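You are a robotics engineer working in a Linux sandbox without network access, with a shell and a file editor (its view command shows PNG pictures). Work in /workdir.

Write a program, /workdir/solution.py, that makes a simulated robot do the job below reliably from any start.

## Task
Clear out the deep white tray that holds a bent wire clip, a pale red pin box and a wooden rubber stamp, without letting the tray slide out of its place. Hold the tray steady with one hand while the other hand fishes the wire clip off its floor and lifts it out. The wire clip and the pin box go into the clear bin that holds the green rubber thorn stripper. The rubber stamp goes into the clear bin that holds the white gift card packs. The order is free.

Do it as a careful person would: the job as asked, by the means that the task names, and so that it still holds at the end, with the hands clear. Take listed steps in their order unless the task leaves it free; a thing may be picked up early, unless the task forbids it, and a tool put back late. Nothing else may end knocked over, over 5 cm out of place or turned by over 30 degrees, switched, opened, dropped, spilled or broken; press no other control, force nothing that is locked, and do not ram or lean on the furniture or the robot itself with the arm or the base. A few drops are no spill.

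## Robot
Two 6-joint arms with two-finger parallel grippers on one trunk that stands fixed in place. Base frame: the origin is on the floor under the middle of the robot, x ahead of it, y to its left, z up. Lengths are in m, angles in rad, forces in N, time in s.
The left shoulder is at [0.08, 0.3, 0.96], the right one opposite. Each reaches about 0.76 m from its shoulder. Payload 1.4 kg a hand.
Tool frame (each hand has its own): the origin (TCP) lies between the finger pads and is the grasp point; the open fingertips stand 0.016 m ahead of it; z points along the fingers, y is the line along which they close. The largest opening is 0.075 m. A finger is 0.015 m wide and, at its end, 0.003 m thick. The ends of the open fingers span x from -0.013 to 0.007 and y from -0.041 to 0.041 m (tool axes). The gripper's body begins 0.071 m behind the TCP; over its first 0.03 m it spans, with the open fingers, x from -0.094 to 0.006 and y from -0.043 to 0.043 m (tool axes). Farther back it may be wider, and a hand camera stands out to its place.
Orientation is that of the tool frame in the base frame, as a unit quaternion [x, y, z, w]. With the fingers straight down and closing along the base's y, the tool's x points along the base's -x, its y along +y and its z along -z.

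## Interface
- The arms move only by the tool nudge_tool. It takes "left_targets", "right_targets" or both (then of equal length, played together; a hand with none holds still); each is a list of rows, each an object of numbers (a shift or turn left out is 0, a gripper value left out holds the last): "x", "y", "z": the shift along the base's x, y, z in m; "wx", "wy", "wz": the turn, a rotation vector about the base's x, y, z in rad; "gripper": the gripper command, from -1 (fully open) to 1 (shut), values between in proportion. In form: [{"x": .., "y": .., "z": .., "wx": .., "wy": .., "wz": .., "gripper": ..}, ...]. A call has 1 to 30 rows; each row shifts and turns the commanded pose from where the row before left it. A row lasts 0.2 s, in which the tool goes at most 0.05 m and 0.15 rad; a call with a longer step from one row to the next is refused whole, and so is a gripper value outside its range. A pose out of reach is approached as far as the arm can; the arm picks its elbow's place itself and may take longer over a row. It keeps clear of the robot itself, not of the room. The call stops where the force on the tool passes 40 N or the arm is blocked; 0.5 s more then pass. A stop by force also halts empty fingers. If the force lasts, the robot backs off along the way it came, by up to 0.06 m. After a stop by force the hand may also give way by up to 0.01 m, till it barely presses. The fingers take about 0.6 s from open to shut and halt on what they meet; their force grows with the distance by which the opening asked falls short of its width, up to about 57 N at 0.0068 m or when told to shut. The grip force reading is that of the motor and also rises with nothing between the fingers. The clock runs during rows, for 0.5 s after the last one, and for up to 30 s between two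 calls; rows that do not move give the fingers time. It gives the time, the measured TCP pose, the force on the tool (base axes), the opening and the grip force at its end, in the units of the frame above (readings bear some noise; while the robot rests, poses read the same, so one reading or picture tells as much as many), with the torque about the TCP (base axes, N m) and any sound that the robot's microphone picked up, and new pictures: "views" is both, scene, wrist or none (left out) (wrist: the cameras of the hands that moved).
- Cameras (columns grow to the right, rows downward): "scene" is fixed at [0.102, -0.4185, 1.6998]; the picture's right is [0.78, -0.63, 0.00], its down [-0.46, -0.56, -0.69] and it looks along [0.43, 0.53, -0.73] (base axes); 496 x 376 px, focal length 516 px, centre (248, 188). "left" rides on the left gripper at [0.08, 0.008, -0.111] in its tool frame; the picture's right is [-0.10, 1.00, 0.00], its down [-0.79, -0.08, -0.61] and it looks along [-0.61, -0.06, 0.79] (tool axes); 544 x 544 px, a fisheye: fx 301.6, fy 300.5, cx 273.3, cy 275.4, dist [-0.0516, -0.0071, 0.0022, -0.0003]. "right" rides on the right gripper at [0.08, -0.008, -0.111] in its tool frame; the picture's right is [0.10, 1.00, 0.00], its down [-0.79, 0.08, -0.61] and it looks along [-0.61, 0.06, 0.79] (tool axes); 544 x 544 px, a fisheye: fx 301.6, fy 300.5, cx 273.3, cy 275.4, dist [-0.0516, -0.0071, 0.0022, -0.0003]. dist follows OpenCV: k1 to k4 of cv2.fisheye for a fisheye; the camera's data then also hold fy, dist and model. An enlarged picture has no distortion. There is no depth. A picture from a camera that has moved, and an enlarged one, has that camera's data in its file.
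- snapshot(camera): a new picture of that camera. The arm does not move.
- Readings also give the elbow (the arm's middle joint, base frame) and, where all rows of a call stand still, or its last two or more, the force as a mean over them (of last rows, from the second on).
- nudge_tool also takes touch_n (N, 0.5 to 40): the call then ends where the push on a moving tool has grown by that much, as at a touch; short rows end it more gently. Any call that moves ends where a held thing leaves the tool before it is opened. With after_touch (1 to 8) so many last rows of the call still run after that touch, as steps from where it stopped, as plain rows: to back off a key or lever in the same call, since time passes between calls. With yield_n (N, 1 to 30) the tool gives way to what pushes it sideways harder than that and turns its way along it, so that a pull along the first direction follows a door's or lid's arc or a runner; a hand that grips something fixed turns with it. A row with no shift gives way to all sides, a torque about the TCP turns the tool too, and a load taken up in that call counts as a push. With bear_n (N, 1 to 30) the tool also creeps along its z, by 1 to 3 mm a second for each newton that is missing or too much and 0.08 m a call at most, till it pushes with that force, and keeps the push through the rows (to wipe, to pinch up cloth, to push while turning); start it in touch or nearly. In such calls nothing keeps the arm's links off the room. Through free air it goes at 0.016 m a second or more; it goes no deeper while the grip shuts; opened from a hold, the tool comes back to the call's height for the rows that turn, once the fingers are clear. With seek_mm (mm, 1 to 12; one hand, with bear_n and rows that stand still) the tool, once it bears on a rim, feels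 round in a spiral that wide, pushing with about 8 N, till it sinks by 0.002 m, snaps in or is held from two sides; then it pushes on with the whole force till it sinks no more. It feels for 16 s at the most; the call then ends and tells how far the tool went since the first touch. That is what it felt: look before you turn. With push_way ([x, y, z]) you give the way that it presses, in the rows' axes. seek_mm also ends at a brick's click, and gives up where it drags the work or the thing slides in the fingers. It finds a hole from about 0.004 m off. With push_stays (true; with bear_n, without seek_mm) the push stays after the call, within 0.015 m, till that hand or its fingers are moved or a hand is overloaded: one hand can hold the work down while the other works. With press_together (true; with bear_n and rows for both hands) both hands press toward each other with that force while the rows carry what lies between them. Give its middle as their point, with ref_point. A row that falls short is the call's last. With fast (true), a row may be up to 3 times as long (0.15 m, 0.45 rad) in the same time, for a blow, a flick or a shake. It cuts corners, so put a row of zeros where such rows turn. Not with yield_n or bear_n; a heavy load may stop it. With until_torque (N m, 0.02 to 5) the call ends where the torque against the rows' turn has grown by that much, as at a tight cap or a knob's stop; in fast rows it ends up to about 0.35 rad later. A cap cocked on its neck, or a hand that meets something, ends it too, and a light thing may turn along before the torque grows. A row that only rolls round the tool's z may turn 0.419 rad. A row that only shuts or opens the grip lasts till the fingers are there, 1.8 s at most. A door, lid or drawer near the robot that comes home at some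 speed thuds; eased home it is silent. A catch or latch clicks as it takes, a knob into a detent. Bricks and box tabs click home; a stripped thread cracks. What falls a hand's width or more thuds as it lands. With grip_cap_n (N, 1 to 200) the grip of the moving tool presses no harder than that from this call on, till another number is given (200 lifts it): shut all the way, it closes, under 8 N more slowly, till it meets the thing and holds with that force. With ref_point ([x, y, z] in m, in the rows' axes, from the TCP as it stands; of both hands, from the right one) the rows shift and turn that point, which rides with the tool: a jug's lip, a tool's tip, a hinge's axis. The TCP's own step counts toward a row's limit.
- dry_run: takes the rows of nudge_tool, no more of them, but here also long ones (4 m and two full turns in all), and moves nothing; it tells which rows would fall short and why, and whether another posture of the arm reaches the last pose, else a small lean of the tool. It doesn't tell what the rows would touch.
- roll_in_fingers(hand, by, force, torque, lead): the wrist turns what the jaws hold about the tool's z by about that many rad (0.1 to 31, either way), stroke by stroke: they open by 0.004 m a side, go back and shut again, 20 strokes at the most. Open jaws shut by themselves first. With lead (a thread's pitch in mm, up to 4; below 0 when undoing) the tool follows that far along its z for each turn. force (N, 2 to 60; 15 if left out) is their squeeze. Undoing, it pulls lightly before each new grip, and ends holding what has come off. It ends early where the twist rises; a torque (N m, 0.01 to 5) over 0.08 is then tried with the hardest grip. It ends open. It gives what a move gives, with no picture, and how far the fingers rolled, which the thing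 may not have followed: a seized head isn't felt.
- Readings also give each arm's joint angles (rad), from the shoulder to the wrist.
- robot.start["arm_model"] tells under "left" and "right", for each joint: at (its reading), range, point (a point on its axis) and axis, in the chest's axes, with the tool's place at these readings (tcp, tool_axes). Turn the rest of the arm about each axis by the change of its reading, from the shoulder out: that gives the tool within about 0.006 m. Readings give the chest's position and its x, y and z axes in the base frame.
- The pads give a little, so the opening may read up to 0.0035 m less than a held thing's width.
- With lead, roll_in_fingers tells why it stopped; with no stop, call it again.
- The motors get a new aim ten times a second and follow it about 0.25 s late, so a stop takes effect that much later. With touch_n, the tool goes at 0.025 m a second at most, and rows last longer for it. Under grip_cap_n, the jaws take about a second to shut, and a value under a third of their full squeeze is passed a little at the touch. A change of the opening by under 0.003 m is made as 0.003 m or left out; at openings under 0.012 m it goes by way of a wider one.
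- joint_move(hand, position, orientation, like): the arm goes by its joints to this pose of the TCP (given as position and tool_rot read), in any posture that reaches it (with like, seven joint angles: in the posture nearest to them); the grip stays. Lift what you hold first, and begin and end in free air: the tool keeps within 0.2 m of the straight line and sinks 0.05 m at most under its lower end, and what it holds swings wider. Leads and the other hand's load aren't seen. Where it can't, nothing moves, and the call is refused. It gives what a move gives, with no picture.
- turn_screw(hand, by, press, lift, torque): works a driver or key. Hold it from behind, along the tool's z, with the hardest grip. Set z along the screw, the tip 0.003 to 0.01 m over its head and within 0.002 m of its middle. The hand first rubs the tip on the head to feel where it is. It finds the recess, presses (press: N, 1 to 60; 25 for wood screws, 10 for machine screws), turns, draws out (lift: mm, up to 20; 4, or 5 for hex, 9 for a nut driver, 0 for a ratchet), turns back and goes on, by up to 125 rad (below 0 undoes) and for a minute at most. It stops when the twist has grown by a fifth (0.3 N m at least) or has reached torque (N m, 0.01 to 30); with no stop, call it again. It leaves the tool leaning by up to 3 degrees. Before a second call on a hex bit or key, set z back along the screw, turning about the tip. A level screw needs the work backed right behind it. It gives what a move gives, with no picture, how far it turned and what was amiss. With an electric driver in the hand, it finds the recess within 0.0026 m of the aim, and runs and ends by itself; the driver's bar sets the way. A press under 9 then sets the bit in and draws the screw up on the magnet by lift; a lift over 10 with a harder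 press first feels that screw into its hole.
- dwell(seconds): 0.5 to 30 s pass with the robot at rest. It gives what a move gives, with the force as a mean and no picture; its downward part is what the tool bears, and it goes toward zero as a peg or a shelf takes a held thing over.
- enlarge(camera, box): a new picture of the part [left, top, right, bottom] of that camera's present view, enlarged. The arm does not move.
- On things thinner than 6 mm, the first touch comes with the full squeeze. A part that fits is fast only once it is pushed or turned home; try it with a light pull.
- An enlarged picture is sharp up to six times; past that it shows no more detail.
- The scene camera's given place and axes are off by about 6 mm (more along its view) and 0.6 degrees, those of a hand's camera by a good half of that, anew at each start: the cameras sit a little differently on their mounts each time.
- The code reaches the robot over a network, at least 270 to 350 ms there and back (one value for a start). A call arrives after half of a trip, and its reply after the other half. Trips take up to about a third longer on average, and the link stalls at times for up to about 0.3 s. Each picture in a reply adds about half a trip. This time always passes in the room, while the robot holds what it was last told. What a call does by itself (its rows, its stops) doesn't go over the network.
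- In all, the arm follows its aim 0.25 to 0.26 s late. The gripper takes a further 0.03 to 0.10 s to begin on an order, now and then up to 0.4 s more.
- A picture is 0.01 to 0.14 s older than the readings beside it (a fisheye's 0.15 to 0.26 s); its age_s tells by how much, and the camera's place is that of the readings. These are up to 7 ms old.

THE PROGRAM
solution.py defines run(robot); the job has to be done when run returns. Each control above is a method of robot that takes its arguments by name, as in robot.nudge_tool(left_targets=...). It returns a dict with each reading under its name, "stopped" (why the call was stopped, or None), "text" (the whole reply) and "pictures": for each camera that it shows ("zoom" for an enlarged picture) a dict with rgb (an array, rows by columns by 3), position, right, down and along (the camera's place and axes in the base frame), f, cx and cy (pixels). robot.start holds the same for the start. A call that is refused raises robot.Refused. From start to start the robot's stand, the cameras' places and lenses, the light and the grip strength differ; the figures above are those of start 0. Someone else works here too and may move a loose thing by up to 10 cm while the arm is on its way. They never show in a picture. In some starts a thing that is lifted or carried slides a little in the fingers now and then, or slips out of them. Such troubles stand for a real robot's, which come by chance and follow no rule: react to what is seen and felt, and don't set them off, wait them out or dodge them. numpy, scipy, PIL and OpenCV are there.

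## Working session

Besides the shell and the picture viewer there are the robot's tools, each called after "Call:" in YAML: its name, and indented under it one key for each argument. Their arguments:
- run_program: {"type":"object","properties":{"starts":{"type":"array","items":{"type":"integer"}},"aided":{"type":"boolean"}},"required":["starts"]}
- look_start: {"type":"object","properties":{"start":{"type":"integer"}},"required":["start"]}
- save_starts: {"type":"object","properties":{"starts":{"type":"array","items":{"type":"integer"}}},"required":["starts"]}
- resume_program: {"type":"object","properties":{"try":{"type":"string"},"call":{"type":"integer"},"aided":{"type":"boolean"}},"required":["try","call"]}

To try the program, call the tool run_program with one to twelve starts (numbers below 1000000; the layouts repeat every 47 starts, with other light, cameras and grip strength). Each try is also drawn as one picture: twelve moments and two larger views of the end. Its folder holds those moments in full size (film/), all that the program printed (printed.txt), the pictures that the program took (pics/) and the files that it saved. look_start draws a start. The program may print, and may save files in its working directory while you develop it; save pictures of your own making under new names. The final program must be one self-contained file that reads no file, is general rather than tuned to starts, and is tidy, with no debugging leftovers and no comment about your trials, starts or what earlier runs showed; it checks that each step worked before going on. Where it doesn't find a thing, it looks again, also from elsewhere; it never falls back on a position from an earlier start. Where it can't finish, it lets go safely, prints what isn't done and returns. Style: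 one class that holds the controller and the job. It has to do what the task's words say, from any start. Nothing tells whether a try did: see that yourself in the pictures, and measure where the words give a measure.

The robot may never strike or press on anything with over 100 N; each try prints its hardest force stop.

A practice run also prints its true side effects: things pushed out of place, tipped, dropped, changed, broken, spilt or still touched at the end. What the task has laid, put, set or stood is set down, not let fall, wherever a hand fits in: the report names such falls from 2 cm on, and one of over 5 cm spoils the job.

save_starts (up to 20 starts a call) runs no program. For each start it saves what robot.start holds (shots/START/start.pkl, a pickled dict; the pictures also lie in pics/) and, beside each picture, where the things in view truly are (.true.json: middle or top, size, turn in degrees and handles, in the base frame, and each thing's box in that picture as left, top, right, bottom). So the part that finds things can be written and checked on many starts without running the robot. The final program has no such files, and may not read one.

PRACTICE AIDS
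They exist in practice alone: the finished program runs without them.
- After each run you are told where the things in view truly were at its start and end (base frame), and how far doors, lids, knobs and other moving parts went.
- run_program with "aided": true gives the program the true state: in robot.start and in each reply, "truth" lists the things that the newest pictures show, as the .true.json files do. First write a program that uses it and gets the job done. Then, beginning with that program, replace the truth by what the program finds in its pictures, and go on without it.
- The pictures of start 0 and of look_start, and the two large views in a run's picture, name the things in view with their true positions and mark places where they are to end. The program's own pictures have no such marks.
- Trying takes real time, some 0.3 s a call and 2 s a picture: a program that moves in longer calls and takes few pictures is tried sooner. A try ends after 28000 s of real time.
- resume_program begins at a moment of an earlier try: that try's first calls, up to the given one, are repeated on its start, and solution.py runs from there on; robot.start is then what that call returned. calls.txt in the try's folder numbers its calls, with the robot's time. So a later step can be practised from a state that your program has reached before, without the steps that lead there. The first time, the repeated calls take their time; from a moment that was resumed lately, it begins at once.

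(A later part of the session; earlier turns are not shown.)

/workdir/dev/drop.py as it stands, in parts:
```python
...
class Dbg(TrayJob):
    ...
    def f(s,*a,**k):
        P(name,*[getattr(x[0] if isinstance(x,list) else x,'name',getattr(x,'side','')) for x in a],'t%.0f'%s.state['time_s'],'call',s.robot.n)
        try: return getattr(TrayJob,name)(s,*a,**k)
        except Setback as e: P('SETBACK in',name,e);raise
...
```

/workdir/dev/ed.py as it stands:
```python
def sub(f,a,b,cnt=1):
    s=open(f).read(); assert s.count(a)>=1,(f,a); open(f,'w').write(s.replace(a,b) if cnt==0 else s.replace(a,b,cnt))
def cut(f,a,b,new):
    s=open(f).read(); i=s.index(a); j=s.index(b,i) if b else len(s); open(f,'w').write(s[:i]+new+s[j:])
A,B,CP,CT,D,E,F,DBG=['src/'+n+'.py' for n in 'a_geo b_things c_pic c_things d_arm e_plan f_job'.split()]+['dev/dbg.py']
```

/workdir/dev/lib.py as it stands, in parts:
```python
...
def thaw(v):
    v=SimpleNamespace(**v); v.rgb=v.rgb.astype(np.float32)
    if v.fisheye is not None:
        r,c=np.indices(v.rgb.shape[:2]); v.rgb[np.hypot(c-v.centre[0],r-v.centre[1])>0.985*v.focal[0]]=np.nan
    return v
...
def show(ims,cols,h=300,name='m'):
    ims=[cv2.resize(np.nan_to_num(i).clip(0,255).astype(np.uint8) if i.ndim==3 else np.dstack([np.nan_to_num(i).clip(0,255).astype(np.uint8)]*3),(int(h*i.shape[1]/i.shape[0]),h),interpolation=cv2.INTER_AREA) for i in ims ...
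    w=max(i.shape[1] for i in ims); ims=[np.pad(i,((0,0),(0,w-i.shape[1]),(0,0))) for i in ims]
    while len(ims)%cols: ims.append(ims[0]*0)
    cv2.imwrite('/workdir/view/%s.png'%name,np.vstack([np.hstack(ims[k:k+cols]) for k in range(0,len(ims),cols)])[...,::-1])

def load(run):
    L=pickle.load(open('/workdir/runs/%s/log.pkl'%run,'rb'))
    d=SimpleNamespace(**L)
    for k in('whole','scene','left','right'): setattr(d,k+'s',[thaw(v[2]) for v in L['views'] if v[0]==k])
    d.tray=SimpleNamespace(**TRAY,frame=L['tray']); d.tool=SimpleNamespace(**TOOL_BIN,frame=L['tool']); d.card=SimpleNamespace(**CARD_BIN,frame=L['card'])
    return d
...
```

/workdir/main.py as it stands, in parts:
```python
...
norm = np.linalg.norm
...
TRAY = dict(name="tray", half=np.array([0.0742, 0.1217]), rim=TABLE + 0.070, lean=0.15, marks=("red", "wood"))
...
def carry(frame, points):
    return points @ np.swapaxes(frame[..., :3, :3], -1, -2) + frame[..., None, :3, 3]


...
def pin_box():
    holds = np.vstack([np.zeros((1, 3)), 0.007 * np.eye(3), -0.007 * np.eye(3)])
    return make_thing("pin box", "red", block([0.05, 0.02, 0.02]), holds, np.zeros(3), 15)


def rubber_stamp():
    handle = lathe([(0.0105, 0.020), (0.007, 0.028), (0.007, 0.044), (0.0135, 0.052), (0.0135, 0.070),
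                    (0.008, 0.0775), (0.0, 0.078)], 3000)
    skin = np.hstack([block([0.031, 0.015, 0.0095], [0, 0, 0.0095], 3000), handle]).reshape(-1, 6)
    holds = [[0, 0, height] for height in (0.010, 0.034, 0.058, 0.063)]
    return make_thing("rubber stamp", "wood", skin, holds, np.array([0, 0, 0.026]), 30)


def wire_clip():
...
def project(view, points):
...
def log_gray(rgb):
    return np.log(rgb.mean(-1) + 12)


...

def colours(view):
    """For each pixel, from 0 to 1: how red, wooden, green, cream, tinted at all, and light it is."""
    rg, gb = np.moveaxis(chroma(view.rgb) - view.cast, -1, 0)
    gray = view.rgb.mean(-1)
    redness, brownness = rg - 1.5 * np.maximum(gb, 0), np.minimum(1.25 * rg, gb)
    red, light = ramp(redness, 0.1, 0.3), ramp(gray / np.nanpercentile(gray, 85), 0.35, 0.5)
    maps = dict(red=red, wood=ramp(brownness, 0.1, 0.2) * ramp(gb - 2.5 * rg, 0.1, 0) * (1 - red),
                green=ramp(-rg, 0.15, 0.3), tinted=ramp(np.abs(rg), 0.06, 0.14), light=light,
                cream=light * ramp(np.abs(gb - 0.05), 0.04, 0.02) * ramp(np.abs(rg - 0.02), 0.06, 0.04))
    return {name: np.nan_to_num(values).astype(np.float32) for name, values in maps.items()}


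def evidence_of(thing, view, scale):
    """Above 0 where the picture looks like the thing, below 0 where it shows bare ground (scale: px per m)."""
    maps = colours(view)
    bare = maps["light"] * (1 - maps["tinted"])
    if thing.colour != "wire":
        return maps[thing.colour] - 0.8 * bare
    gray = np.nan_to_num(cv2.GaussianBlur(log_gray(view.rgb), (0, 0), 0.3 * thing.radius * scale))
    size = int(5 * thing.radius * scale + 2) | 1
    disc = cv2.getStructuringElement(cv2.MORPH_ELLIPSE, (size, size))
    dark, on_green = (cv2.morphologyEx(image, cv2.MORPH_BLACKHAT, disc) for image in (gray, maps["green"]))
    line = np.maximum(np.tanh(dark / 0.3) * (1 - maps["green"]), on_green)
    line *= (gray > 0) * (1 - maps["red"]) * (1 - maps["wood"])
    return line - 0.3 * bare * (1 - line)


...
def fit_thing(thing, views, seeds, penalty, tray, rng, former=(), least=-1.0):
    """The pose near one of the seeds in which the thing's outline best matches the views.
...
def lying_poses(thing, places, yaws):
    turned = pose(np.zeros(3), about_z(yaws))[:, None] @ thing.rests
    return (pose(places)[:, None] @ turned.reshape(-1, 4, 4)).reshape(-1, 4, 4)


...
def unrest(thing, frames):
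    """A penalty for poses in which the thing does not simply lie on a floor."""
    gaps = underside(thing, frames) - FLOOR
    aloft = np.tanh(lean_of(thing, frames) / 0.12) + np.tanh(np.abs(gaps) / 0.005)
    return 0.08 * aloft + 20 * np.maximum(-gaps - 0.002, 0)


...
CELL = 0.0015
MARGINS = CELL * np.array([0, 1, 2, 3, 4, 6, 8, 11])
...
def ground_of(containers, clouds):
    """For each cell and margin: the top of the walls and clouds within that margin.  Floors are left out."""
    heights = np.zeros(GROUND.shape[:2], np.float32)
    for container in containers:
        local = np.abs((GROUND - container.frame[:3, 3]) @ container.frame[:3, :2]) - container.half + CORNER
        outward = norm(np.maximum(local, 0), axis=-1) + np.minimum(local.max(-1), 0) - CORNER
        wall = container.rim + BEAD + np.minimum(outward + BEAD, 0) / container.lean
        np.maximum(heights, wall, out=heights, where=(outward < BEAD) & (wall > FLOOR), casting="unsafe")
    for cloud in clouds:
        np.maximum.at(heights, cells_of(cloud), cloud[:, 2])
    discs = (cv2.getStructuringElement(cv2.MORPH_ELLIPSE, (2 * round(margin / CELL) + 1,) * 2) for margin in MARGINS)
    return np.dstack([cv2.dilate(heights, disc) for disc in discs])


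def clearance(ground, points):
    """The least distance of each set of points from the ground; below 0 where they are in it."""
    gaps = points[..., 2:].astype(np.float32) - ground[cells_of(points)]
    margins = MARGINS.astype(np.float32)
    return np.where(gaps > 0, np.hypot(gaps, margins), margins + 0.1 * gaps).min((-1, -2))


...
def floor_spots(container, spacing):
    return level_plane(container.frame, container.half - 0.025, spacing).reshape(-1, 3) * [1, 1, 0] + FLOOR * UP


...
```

```bash
cd /workdir; grep -v "outline\|  look\|SETBACK in [tf]" runs/017_start5/log.txt | sed -n '/^DROP/,$p' | cut -c1-170 | head -100
```

```text
DROP rubber stamp [  28 -116 1070] path 0.17
   TRUTH stamp [ 565.  -98. 1058.] -> [579. -42. 932.] -43.0 66
  grip 33 -> 33.1 0.1 moved [ 1.8 -0.1 -1.4]
  grip 0 -> 0.7 0.0 moved [0.6 0.1 3.3]
SETBACK in set_down dropped on purpose
fill bin with the gift cards rubber stamp t95 call 40
survey t95 call 40
  grip 0 -> 0.7 0.1 moved [0. 0. 0.]
set_down right tray t96 call 41
   place 30 [-18 -74 930] h42 t31 perch 0 sink 0 lean 2 cl 11 17
  tray sc 89 [535.4  17.8] 1.2
   fit rubber stamp [15, 16] n 3000 [ -16  -70 1048] yaw 162 lean 12 gap 113 m [-66 -33] 0.7s err [-50.  -6. 127.] y-43 t66
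  slid [-0. -0.  0.] [ 0. -0.  0.] w 0.0007
   place 30 [-17 -75 930] h39 t31 perch 0 sink 0 lean 2 cl 11 17
  settle [ -8 -68 994] calls 1 True lack [ 0.2  1.8 -3.9] lead [ 0.5  0.3 -2.1] [6.4, 3.4, 3.8]
  settle [ -8 -68 976] calls 1 True lack [0.2 0.2 7. ] lead [0.6 0.5 4.9] [13.6, 5.8, 3.3]
  settle [ -8 -68 954] calls 1 True lack [ 0.9 -0.7 -0.7] lead [ 1.6 -0.2  4.3] [6.0, 2.3, 2.0]
  grip 15 -> 14.8 0.2 moved [ 0.1 -0.1 -0. ]
  tray sc 117 [535.6  17.9] 1.1
inspect right bin with the gift cards t116 call 55
find rubber stamp bin with the gift cards t146 call 65
   fit rubber stamp [17, 20, 21] n 38818 [ 44 -51 930] yaw 54 lean 0 gap 0 m [49 31 58] 1.6s err [ 7. 10. 11.] y-43 t66
   fit wire clip [17, 20, 21] n 16642 [ -3  61 911] yaw 0 lean 0 gap -0 m [72 81 62] 0.9s err [-2.  1.  2.] y91 t3
   fit pin box [17, 20, 21] n 33274 [ -1 -13 924] yaw 3 lean 0 gap 0 m [107  61  97] 1.5s err [ 1. -1. -0.] y2 t0
transfer right left rubber stamp bin with the gift cards t146 call 65
   grips 26 [ 42 -51 969] h4 t46 o56 w27 c11 | 26 [ 41 -51 969] h1 t47 o59 w27 c11 | 26 [ 42 -51 968] h5 t47 o75 w27 c11 |
   place 32 [ 54 -13 931] h44 t45 perch 0 sink 0 lean 1 cl 15 9
approach right rubber stamp  t146 call 65
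   fit rubber stamp [25, 26] n 4368 [ 45 -48 930] yaw -117 lean 0 gap 0 m [27 55] 0.8s err [ 8. 13. 11.] y-43 t66
   fit rubber stamp [25, 26, 17, 20, 21] n 1 [ 44 -50 930] yaw 54 lean 0 gap 0 m [28 52 50 31 58] 1.0s err [ 7. 11. 11.] y-43 t66
  settle [  42  -51 1017] calls 1 True lack [-0.9 -1.6  2.1] lead [ 0.8  1.4 -3.1] [6.2, 4.4, 2.9]
   fit rubber stamp [27, 28] n 4320 [ 45 -48 930] yaw -116 lean 0 gap 0 m [22 53] 0.8s err [ 8. 13. 11.] y-43 t66
   fit rubber stamp [27, 28, 25, 26, 17, 20, 21] n 1 [ 44 -50 930] yaw 55 lean 0 gap 0 m [21 50 27 52 50 30 57] 1.2s err [ 7. 11. 11.] y-43 t66
   grips 26 [ 42 -50 968] h2 t48 o59 w27 c11 |
pick right rubber stamp  t162 call 71
  grip 59 -> 59.0 0.0 moved [-0.  -0.6  2.6]
  settle [  42  -50 1015] calls 0 True lack [-1.2 -0.7  0. ] lead [ 1.2  1.2 -4.6] [-5.5, -3.2, -2.7]
  settle [  42  -50 1008] calls 1 True lack [-1.7 -0.3 10.6] lead [-0.5  0.9  5.9] [6.5, 4.3, 2.0]
  settle [ 42 -50 990] calls 1 True lack [ 1.1 -0.7  1.8] lead [0.5 0.2 7.7] [-3.0, -2.0, -1.9]
  settle [ 42 -50 978] calls 1 True lack [ 0.6  0.4 -0.7] lead [1.1 0.5 7. ] [1.8, 1.2, -0.3]
  settle [ 42 -50 968] calls 1 True lack [-0.5 -0.2 -1.7] lead [0.6 0.3 5.3] [6.0, 4.4, 1.6]
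  grip 0 -> 0.0 25.1 moved [0.2 0.7 1.8]
  grip 59 -> 58.7 0.0 moved [0. 0. 0.]
SETBACK in pick the fingers missed the rubber stamp
fill bin with the gift cards rubber stamp t179 call 78
survey t179 call 78
  tray sc 117 [535.3  17.7] 1.0
inspect right bin with the gift cards t184 call 83
find rubber stamp bin with the gift cards t213 call 93
   fit rubber stamp [29, 32, 33] n 38818 [ 43 -52 930] yaw 54 lean 0 gap 0 m [47 34 56] 1.8s err [ 7. 10. 11.] y-44 t68
   fit wire clip [29, 32, 33] n 16642 [ -3  62 911] yaw 0 lean 0 gap -0 m [72 79 65] 1.0s err [-2.  2.  2.] y91 t3
   fit pin box [29, 32, 33] n 33274 [  1 -12 924] yaw 1 lean 0 gap 0 m [107  58  97] 1.7s err [3. 0. 0.] y2 t0
transfer right left rubber stamp bin with the gift cards t213 call 93
   grips 26 [ 41 -52 968] h2 t47 o57 w27 c11 | 26 [ 42 -52 968] h1 t47 o55 w27 c11 | 26 [ 41 -52 969] h0 t47 o61 w27 c12 |
   place 31 [ 55 -14 931] h43 t46 perch 0 sink 0 lean 1 cl 14 9
   place 27 [ 52 -16 931] h52 t41 perch 0 sink 0 lean 1 cl 10 9
approach right rubber stamp  t213 call 93
   fit rubber stamp [37, 38] n 4248 [ 46 -50 930] yaw -120 lean 0 gap 0 m [24 54] 0.7s err [10. 12. 11.] y-44 t68
   fit rubber stamp [37, 38, 29, 32, 33] n 1 [ 44 -51 930] yaw 54 lean 0 gap 0 m [26 50 48 33 56] 0.9s err [ 8. 11. 11.] y-44 t68
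  settle [  41  -52 1016] calls 1 True lack [-0.4  0.4  5.2] lead [-0.8  2.2  3.7] [5.1, 3.6, 2.4]
   fit rubber stamp [39, 40] n 4272 [ 47 -52 930] yaw -124 lean 0 gap 0 m [18 46] 0.7s err [11. 10. 11.] y-44 t68
   fit rubber stamp [39, 40, 37, 38, 29, 32, 33] n 1 [ 42 -52 930] yaw 27 lean 0 gap 0 m [17 38 22 43 38 28 56] 1.3s err [ 6. 10. 11.] y-44 t68
   grips 26 [ 42 -52 968] h-1 t50 o60 w27 c11 |
pick right rubber stamp  t231 call 99
  grip 60 -> 59.8 0.1 moved [-0.2  0.5 -0.1]
  settle [  42  -52 1011] calls 0 True lack [0.2 0.7 0. ] lead [-0.6  1.7  3.8] [3.0, 1.7, -0.2]
  settle [ 42 -52 990] calls 1 True lack [ 0.7 -2.4  4.6] lead [ 0.2 -0.7  8.3] [8.7, 4.9, 2.9]
  settle [ 42 -52 978] calls 1 True lack [ 0.7 -1.  -1.5] lead [ 0.9 -1.7  6.8] [6.6, 3.7, 2.0]
  settle [ 42 -52 968] calls 1 True lack [-0.5 -0.9 -2.1] lead [ 0.4 -2.7  4.7] [6.0, 4.0, 1.6]
  grip 0 -> 0.0 35.1 moved [ 0.1 -2.1  0.3]
  grip 60 -> 60.5 0.0 moved [-0.5  1.1 -0. ]
SETBACK in pick the fingers missed the rubber stamp
fill bin with the gift cards rubber stamp t246 call 105
survey t246 call 105
  tray sc 117 [535.4  17.9] 1.1
inspect right bin with the gift cards t251 call 110
find rubber stamp bin with the gift cards t280 call 120
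   fit rubber stamp [41, 44, 45] n 38818 [ 44 -53 930] yaw 54 lean 0 gap 0 m [48 34 55] 1.7s err [ 8.  9. 11.] y-44 t68
   fit wire clip [41, 44, 45] n 16642 [ -3  61 911] yaw 0 lean 0 gap -0 m [72 78 64] 0.9s err [-2.  2.  2.] y91 t3
   fit pin box [41, 44, 45] n 33274 [  0 -12 924] yaw 1 lean 0 gap 0 m [108  56 101] 1.6s err [ 2. -0.  0.] y2 t0
transfer right left rubber stamp bin with the gift cards t280 call 120
   grips 26 [ 41 -53 968] h2 t46 o55 w27 c11 | 26 [ 41 -53 968] h2 t46 o54 w27 c11 | 26 [ 38 -54 969] h14 t45 o54 w27 c11 |
   place 31 [ 56 -13 931] h41 t44 perch 0 sink 0 lean 2 cl 16 8
approach right rubber stamp  t280 call 120
   fit rubber stamp [49, 50] n 4152 [ 45 -51 930] yaw -119 lean 0 gap 0 m [24 55] 0.7s err [ 9. 11. 11.] y-44 t68
   fit rubber stamp [49, 50, 41, 44, 45] n 1 [ 45 -48 930] yaw 59 lean 0 gap 0 m [25 53 50 31 51] 0.9s err [ 9. 14. 11.] y-44 t68
  settle [  41  -53 1016] calls 1 True lack [-1.3 -1.1  1.6] lead [-0.3  1.2 -4.6] [3.4, 2.1, 2.5]
   fit rubber stamp [51, 52] n 4296 [ 46 -49 930] yaw -118 lean 0 gap 0 m [21 53] 0.8s err [10. 13. 11.] y-44 t68
   fit rubber stamp [51, 52, 49, 50, 41, 44, 45] n 1 [ 44 -51 930] yaw 54 lean 0 gap 0 m [22 48 26 51 48 34 54] 1.4s err [ 8. 11. 11.] y-44 t68
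   grips 26 [ 42 -52 969] h2 t48 o55 w27 c11 |
pick right rubber stamp  t297 call 126
  grip 55 -> 55.4 0.1 moved [0. 0. 0.]
  settle [  42  -52 1015] calls 0 True lack [-0.7 -0.4  0. ] lead [-0.3  1.2 -4.6] [2.6, 1.5, 1.7]
  settle [  42  -52 1009] calls 1 True lack [-1.3  0.  12.4] lead [-1.6  1.2  7.8] [8.2, 4.1, 2.4]
  settle [ 42 -52 979] calls 1 True lack [ 0.2 -0.  -1.3] lead [-1.4  1.2  6.5] [6.5, 3.2, 2.6]
  settle [ 42 -52 969] calls 1 True lack [1.  0.5 0.5] lead [-0.5  1.8  6.9] [6.7, 4.2, 1.6]
  grip 0 -> 0.0 14.8 moved [ 0.3 -0.7  2.9]
  grip 55 -> 54.4 0.1 moved [0.9 0.5 0.2]
SETBACK in pick the fingers missed the rubber stamp
fill bin with the thorn stripper wire clip t311 call 132
```

View /workdir/runs/017_start5/film.png

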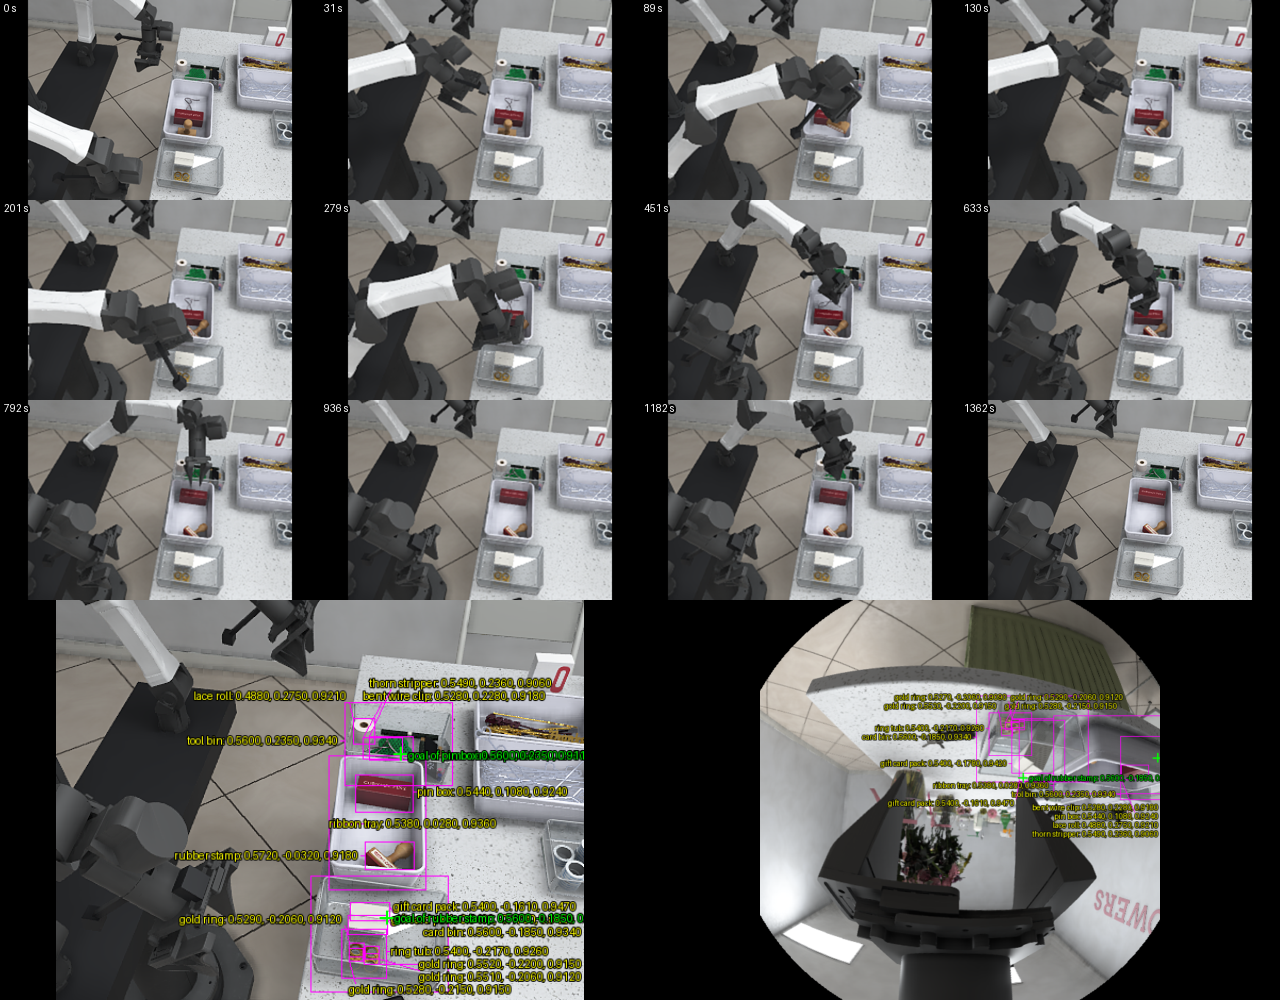

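```bash
cd /workdir; cat > dev/x5.py <<'E'
exec(open('/workdir/dev/lib.py').read())
L=pickle.load(open('runs/%s/log.pkl'%sys.argv[1],'rb'))
name=sys.argv[2]; t={'box':pin_box,'stamp':rubber_stamp,'clip':wire_clip}[name]()
ims=[];ev=[]
for k in map(int,sys.argv[3:]):
    v=thaw(L['views'][k][2]); F=[f[2] for f in L['fits'] if f[0]==t.name and k in f[1]][0]
    sc=v.focal[0]/norm(v.frame[:3,3]-F[:3,3]); e=evidence_of(t,v,sc)
    c=project(v,F[:3,3]); r=.075*sc
    M=np.array([[200/r,0,200-200/r*c[0]],[0,200/r,200-200/r*c[1]]])
    im=cv2.warpAffine(np.nan_to_num(v.rgb),M,(400,400)); e=np.dstack([cv2.warpAffine(e*127+128,M,(400,400))]*3)
    for p in project(v,carry(F,t.points[:60] if t.radius else t.corners))@M[:,:2].T+M[:,2]: cv2.circle(e,p.astype(int).tolist(),2,(255,0,0),-1)
    ims.append(im);ev.append(e)
show(ims+ev,len(ims),330)
E
python3 dev/x5.py 017_start5 stamp 17 20 21 25 27; python3 - <<'E'
exec(open('/workdir/dev/lib.py').read())
np.set_printoptions(precision=3)
for t in (rubber_stamp(),pin_box(),wire_clip()): print(t.name,t.rests[:,2])
E
```

```text
rubber stamp [[ 0.     0.     1.     0.026]
 [ 0.002 -1.    -0.028  0.015]
 [-0.     0.999 -0.039  0.015]
 [-0.944  0.005 -0.331  0.027]
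 [ 0.062 -0.026 -0.998  0.052]
 [ 0.947 -0.02  -0.321  0.027]
 [ 0.838 -0.403 -0.367  0.029]]
pin box [[ 0.     0.     1.     0.02 ]
 [ 0.     1.     0.     0.02 ]
 [-0.007 -1.     0.022  0.02 ]
 [-0.    -0.    -1.     0.02 ]
 [ 1.     0.     0.     0.05 ]
 [-1.     0.     0.     0.05 ]]
wire clip [[ 0.022  0.002  1.     0.007]
 [-0.09   0.328 -0.94   0.01 ]
 [-0.371  0.306 -0.877  0.01 ]]
```

View /workdir/view/m.png

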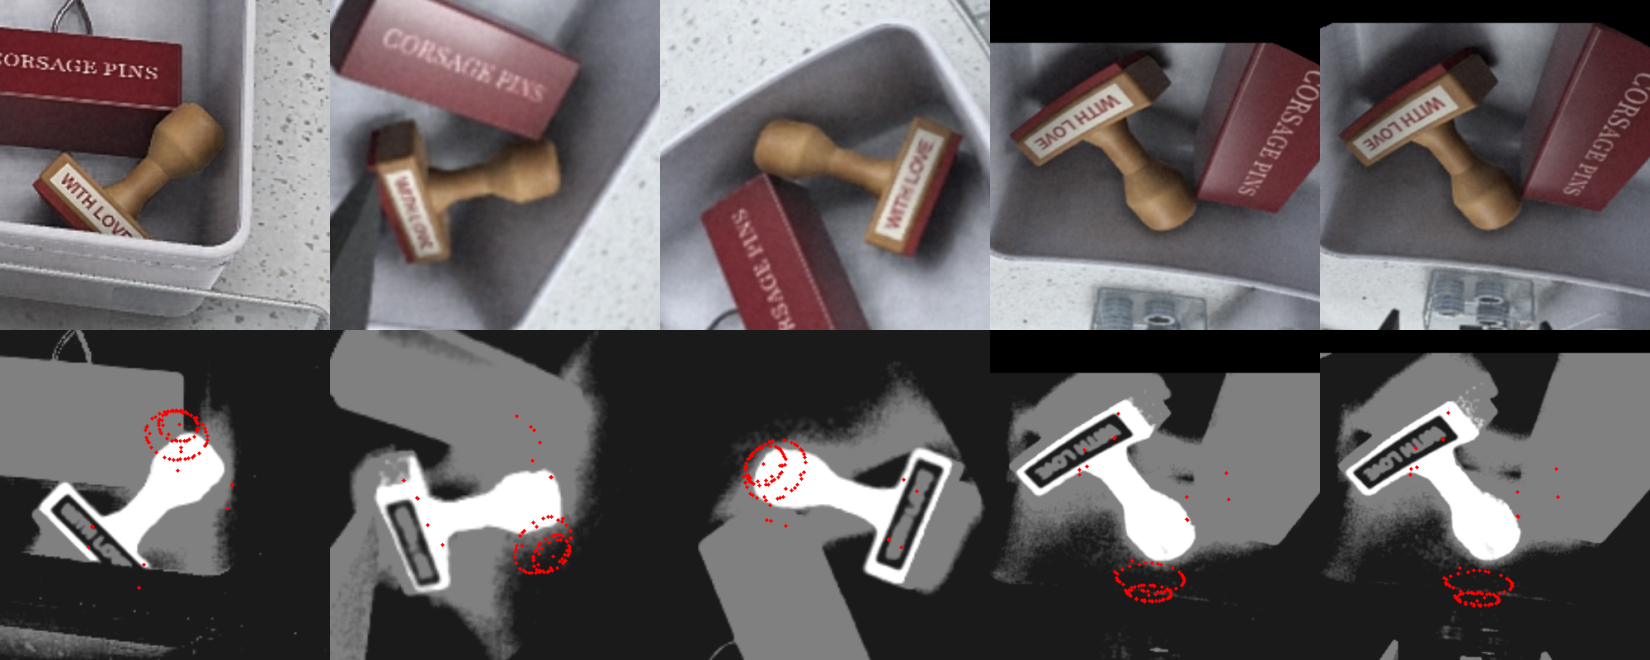

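```bash
cd /workdir; python3 - <<'E'
exec(open('dev/ed.py').read())
cut(CT,'    if thing.colour != "wire":','    dark, on_green =','''    if thing.colour != "wire":
        labelled = cv2.morphologyEx(maps[thing.colour], cv2.MORPH_CLOSE, disc(0.0065 * scale))
        return labelled - 0.8 * bare * (1 - labelled)
    gray = np.nan_to_num(cv2.GaussianBlur(log_gray(view.rgb), (0, 0), 0.3 * thing.radius * scale))
    wide = disc(2.5 * thing.radius * scale + 1)
''')
sub(CT,"cv2.MORPH_BLACKHAT, disc)","cv2.MORPH_BLACKHAT, wide)")
sub(CT,"def colours(view):",'''def disc(radius):
    return cv2.getStructuringElement(cv2.MORPH_ELLIPSE, (2 * int(min(radius, 30)) + 1,) * 2)


def colours(view):''')
cut(E,"    discs = (cv2.get","\n\ndef clearance","    return np.dstack([cv2.dilate(heights, disc(round(margin / CELL))) for margin in MARGINS])\n")
E
cat > dev/x6.py <<'E'
exec(open('/workdir/dev/lib.py').read())
# repeats the searches in the tray of a run
def truth_at(L,n):
    tr={}
    for e in L['log']:
        if e['n']<=n:
            t=e['r'].get('truth') or []; t=t.get('things',[]) if isinstance(t,dict) else t
            tr.update({x['name']:x for x in t})
    return tr
rng=np.random.default_rng(0)
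for run in sys.argv[2:]:
    L=pickle.load(open('runs/%s/log.pkl'%run,'rb'))
    for name,ids,F,m,trayF in L['fits']:
        if len(ids)!=3 or name.split()[-1] not in sys.argv[1]: continue
        tr=truth_at(L,L['views'][ids[-1]][1]+6); tt=tr[name if 'clip' not in name else 'bent wire clip']
        if abs(tt['centre'][1]-tr['ribbon tray']['centre'][1])>.125: continue
        t={'pin box':pin_box,'rubber stamp':rubber_stamp,'wire clip':wire_clip}[name]()
        tray=SimpleNamespace(**TRAY,frame=trayF); vs=[thaw(L['views'][k][2]) for k in ids]
        f=fit_thing(t,vs,lying_poses(t,floor_spots(tray,.01),np.arange(0,360,15.)),lambda fr:unrest(t,fr),tray,rng)
        def err(F):
            p=carry(F,t.points);mid=(p.min(0)+p.max(0))/2
            return '%s z%s'%(((mid-trayF[:3,3]*[1,1,0]-(np.array(tt['centre'])-np.array(tr['ribbon tray']['centre'])*[1,1,0]))*1e3).round(),F[2,:3])
        print(run[2:],name[-5:],ids,'t',tt['tilt'],'| old',err(F),(m*100).round(),'| new',err(f.frame),(f.matches*100).round())
E
python3 dev/x6.py stampbox 017_start5 017_start0 | cut -c1-200
```

```text
7_start5 stamp [0, 3, 4] t 0 | old [1. 1. 0.] z[0. 0. 1.] [77. 73. 91.] | new [1. 1. 0.] z[ 0. -0.  1.] [64. 74. 93.]
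7_start5 n box [0, 3, 4] t 0 | old [ 1. -1. -0.] z[-0. -0. -1.] [98. 70. 94.] | new [2. 1. 0.] z[0. 0. 1.] [92. 72. 96.]
7_start5 stamp [17, 20, 21] t 66 | old [ 7. 10. 11.] z[0. 0. 1.] [49. 31. 58.] | new [-3.  2.  7.] z[ 0.8 -0.4 -0.4] [48. 53. 49.]
7_start5 n box [17, 20, 21] t 0 | old [ 1. -1. -0.] z[-0. -0. -1.] [107.  61.  97.] | new [ 1. -1. -0.] z[-0. -0. -1.] [107.  68.  98.]
7_start5 stamp [29, 32, 33] t 68 | old [ 7. 10. 11.] z[0. 0. 1.] [47. 34. 56.] | new [-2.  1.  7.] z[ 0.8 -0.4 -0.4] [47. 47. 52.]
7_start5 n box [29, 32, 33] t 0 | old [3. 0. 0.] z[0. 0. 1.] [107.  58.  97.] | new [ 3. -0.  0.] z[0. 0. 1.] [107.  65.  97.]
7_start5 stamp [41, 44, 45] t 68 | old [ 8.  9. 11.] z[0. 0. 1.] [48. 34. 55.] | new [-3.  1.  7.] z[ 0.8 -0.4 -0.4] [46. 54. 51.]
7_start5 n box [41, 44, 45] t 0 | old [ 2. -0.  0.] z[0. 0. 1.] [108.  56. 101.] | new [ 2. -0.  0.] z[0. 0. 1.] [108.  58. 101.]
7_start5 stamp [53, 56, 57] t 69 | old [11. -0.  8.] z[ 0.8 -0.4 -0.4] [37. 40. 54.] | new [11.  0.  8.] z[ 0.8 -0.4 -0.4] [37. 47. 54.]
7_start5 n box [53, 56, 57] t 0 | old [-0. -1. -0.] z[-0. -0. -1.] [105.   2. 105.] | new [-0. -1. -0.] z[-0. -0. -1.] [105.   4. 106.]
7_start5 stamp [74, 77, 78] t 71 | old [5. 3. 9.] z[ 0.8 -0.4 -0.4] [37. 37. 48.] | new [-3. -0.  9.] z[ 0.8 -0.4 -0.4] [41. 45. 55.]
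7_start5 n box [74, 77, 78] t 0 | old [ 1. -0.  0.] z[0. 0. 1.] [108.  18. 105.] | new [ 1. -0.  0.] z[0. 0. 1.] [108.  21. 106.]
7_start5 stamp [92, 95, 96] t 92 | old [-7. -6.  0.] z[-0.  1. -0.] [33. 39. 43.] | new [-7. -6.  0.] z[-0.  1. -0.] [50. 51. 52.]
7_start5 n box [92, 95, 96] t 0 | old [-0.  0. -0.] z[-0. -0. -1.] [109.  -2. 100.] | new [-0.  0. -0.] z[-0. -0. -1.] [109.   1. 101.]
7_start5 stamp [106, 109, 110] t 92 | old [-7. -7.  1.] z[-0.  1. -0.] [31. 46. 62.] | new [-7. -7.  1.] z[-0.  1. -0.] [46. 60. 69.]
7_start5 n box [106, 109, 110] t 0 | old [1. 1. 0.] z[0. 0. 1.] [112.  87.  38.] | new [2. 1. 0.] z[0. 0. 1.] [112.  89.  48.]
7_start5 stamp [118, 121, 122] t 92 | old [-7. -7.  1.] z[-0.  1. -0.] [31. 45. 62.] | new [-8. -7.  1.] z[-0.  1. -0.] [46. 59. 67.]
7_start5 n box [118, 121, 122] t 0 | old [3. 1. 0.] z[0. 0. 1.] [111.  88.  75.] | new [2. 1. 0.] z[0. 0. 1.] [111.  90.  82.]
7_start5 stamp [130, 133, 134] t 92 | old [-7. -7.  1.] z[-0.  1. -0.] [30. 47. 32.] | new [-7. -7.  1.] z[-0.  1. -0.] [45. 58. 39.]
7_start5 n box [130, 133, 134] t 0 | old [1. 1. 0.] z[0. 0. 1.] [113.  90. 111.] | new [1. 1. 0.] z[0. 0. 1.] [113.  91. 111.]
7_start5 stamp [138, 141, 142] t 92 | old [-7. -7.  1.] z[-0.  1. -0.] [30. 47. 33.] | new [-7. -7.  1.] z[-0.  1. -0.] [45. 59. 47.]
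7_start5 n box [138, 141, 142] t 0 | old [1. 1. 0.] z[0. 0. 1.] [113.  87. 113.] | new [1. 1. 0.] z[0. 0. 1.] [113.  89. 112.]
7_start5 stamp [146, 149, 150] t 92 | old [-7. -7.  1.] z[-0.  1. -0.] [30. 46. 28.] | new [-7. -7.  1.] z[-0.  1. -0.] [45. 55. 42.]
7_start5 n box [146, 149, 150] t 0 | old [1. 1. 0.] z[0. 0. 1.] [113.  91. 112.] | new [1. 2. 0.] z[0. 0. 1.] [113.  92. 113.]
7_start5 stamp [154, 157, 158] t 92 | old [-7. -7.  1.] z[-0.  1. -0.] [30. 47. 31.] | new [-7. -7.  1.] z[-0.  1. -0.] [44. 63. 48.]
7_start5 n box [154, 157, 158] t 0 | old [0. 1. 0.] z[0. 0. 1.] [113.  83. 113.] | new [0. 1. 0.] z[0. 0. 1.] [113.  86. 113.]
7_start5 stamp [162, 165, 166] t 92 | old [-7. -7.  1.] z[-0.  1. -0.] [31. 40. 61.] | new [-7. -7.  1.] z[-0.  1. -0.] [44. 56. 68.]
7_start5 n box [162, 165, 166] t 0 | old [2. 1. 0.] z[0. 0. 1.] [112. 101.  48.] | new [2. 1. 0.] z[0. 0. 1.] [112. 100.  56.]
7_start5 stamp [174, 177, 178] t 92 | old [-7. -7.  1.] z[-0.  1. -0.] [31. 44. 64.] | new [-7. -7.  1.] z[-0.  1. -0.] [47. 54. 76.]
7_start5 n box [174, 177, 178] t 0 | old [-0.  1.  0.] z[0. 0. 1.] [113.  88.  52.] | new [-0.  1.  0.] z[0. 0. 1.] [113.  88.  61.]
7_start5 stamp [186, 189, 190] t 92 | old [-7. -6.  1.] z[-0.  1. -0.] [30. 46. 63.] | new [-7. -6.  1.] z[-0.  1. -0.] [45. 59. 69.]
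7_start5 n box [186, 189, 190] t 0 | old [1. 1. 0.] z[0. 0. 1.] [112.  89.  73.] | new [1. 1. 0.] z[0. 0. 1.] [112.  89.  79.]
7_start5 stamp [198, 201, 202] t 92 | old [-7. -6.  1.] z[-0.  1. -0.] [31. 44. 62.] | new [-8. -6.  1.] z[-0.  1. -0.] [45. 56. 69.]
7_start5 n box [198, 201, 202] t 0 | old [1. 1. 0.] z[0. 0. 1.] [113.  83.  65.] | new [1. 1. 0.] z[0. 0. 1.] [113.  85.  72.]
7_start0 stamp [0, 3, 4] t 0 | old [ 1.  1. -0.] z[0. 0. 1.] [86. 54. 91.] | new [-0.  0.  0.] z[0. 0. 1.] [87. 54. 92.]
7_start0 n box [0, 3, 4] t 0 | old [2. 0. 0.] z[0. 0. 1.] [92. 55. 96.] | new [ 0. -0.  0.] z[0. 1. 0.] [85. 59. 94.]
7_start0 stamp [12, 15, 16] t 0 | old [2. 2. 0.] z[0. 0. 1.] [88. 68. 97.] | new [2. 2. 0.] z[0. 0. 1.] [89. 68. 97.]
7_start0 n box [12, 15, 16] t 0 | old [-1.  1. -0.] z[-0. -0. -1.] [93. 56. 96.] | new [-1.  0. -0.] z[-0. -0. -1.] [94. 60. 97.]
7_start0 n box [29, 32, 33] t 0 | old [-1. -0. -0.] z[-0. -0. -1.] [100.  67. 102.] | new [-0. -0. -0.] z[-0. -0. -1.] [100.  72. 102.]
7_start0 n box [37, 40, 41] t 0 | old [-0. -0. -0.] z[-0. -0. -1.] [100.   8. 104.] | new [-0. -0. -0.] z[-0. -0. -1.] [100.  10. 104.]
7_start0 n box [50, 53, 54] t 0 | old [ 1.  0. -0.] z[-0. -0. -1.] [100.  16. 104.] | new [3. 0. 0.] z[0. 1. 0.] [100.  18. 105.]
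7_start0 n box [68, 71, 72] t 0 | old [ 1.  0. -0.] z[-0. -0. -1.] [ 98.   4. 104.] | new [3. 0. 0.] z[0. 1. 0.] [ 99.   7. 105.]
7_start0 n box [80, 83, 84] t 0 | old [ 0.  0. -0.] z[-0. -0. -1.] [101.  15. 102.] | new [ 0. -0. -0.] z[-0. -0. -1.] [101.  17. 102.]
```

```bash
cd /workdir; python3 dev/x5.py 017_start5 stamp 106 109 110 20 21
```

```text
(no output)
```

View /workdir/view/m.png

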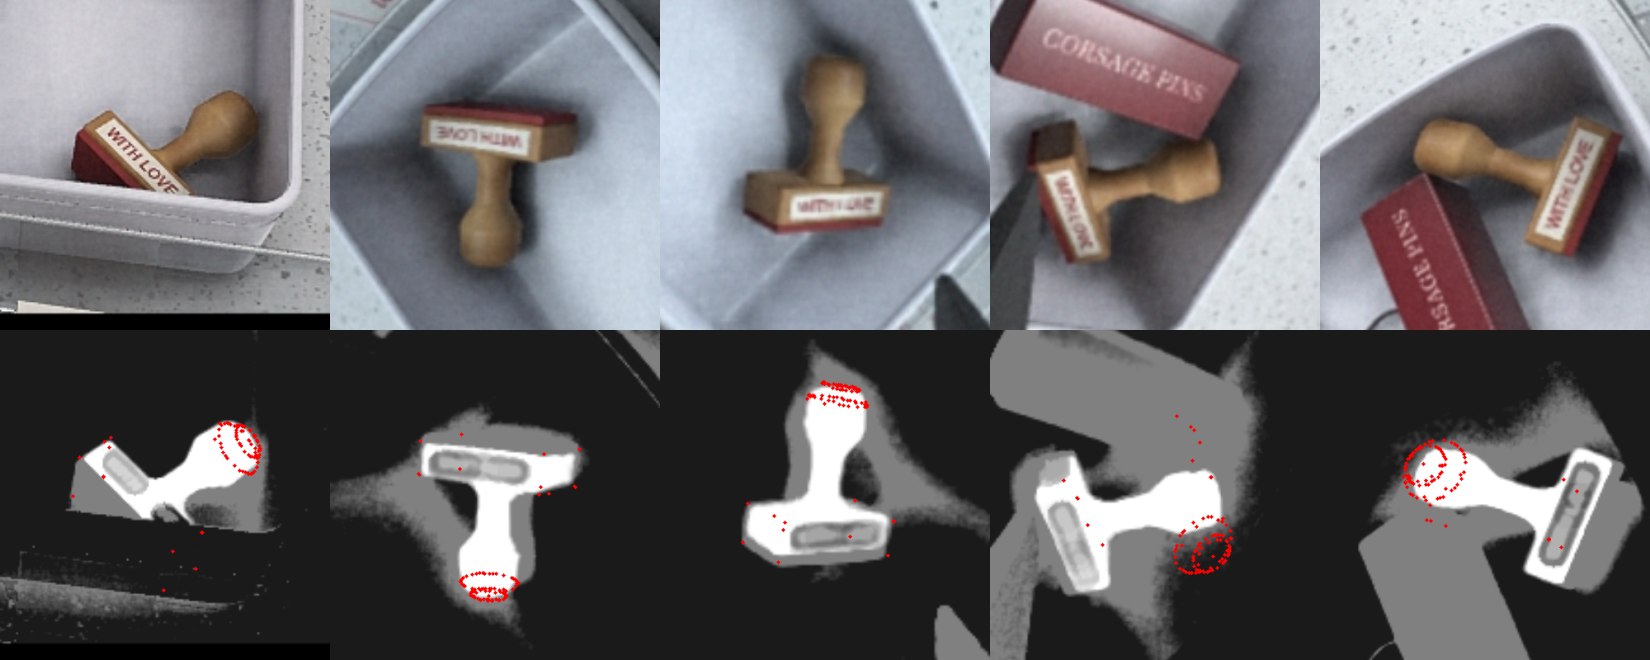

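```bash
cd /workdir; python3 - <<'E'
exec(open('dev/ed.py').read())
sub(CT,"disc(0.0065 * scale)","disc(0.009 * scale)")
sub(CT,"min(radius, 30)","min(radius, 36)")
E
sed -i 's/        if len(ids)!=3 or/        if len(ids)!=3 or ids[0]>110 or/' dev/x6.py; python3 dev/x6.py stamp 017_start5 017_start0 | cut -c1-200
```

```text
7_start5 stamp [0, 3, 4] t 0 | old [1. 1. 0.] z[0. 0. 1.] [77. 73. 91.] | new [1. 1. 0.] z[0. 0. 1.] [65. 77. 93.]
7_start5 stamp [17, 20, 21] t 66 | old [ 7. 10. 11.] z[0. 0. 1.] [49. 31. 58.] | new [-5. -0.  7.] z[ 0.8 -0.4 -0.4] [51. 59. 67.]
7_start5 stamp [29, 32, 33] t 68 | old [ 7. 10. 11.] z[0. 0. 1.] [47. 34. 56.] | new [-3. -0.  7.] z[ 0.8 -0.4 -0.4] [50. 52. 65.]
7_start5 stamp [41, 44, 45] t 68 | old [ 8.  9. 11.] z[0. 0. 1.] [48. 34. 55.] | new [-8. -9. -1.] z[-0.   0.9  0.4] [58. 78. 78.]
7_start5 stamp [53, 56, 57] t 69 | old [11. -0.  8.] z[ 0.8 -0.4 -0.4] [37. 40. 54.] | new [ -2.  -9. -12.] z[ 0. -1. -0.] [36. 70. 60.]
7_start5 stamp [74, 77, 78] t 71 | old [5. 3. 9.] z[ 0.8 -0.4 -0.4] [37. 37. 48.] | new [ -2.  -7. -11.] z[ 0. -1. -0.] [37. 66. 60.]
7_start5 stamp [92, 95, 96] t 92 | old [-7. -6.  0.] z[-0.  1. -0.] [33. 39. 43.] | new [-8. -6.  0.] z[-0.  1. -0.] [53. 63. 55.]
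7_start5 stamp [106, 109, 110] t 92 | old [-7. -7.  1.] z[-0.  1. -0.] [31. 46. 62.] | new [-7. -7.  1.] z[-0.  1. -0.] [49. 68. 75.]
7_start0 stamp [0, 3, 4] t 0 | old [ 1.  1. -0.] z[0. 0. 1.] [86. 54. 91.] | new [0. 0. 0.] z[0. 0. 1.] [86. 55. 92.]
7_start0 stamp [12, 15, 16] t 0 | old [2. 2. 0.] z[0. 0. 1.] [88. 68. 97.] | new [2. 2. 0.] z[0. 0. 1.] [90. 68. 97.]
```

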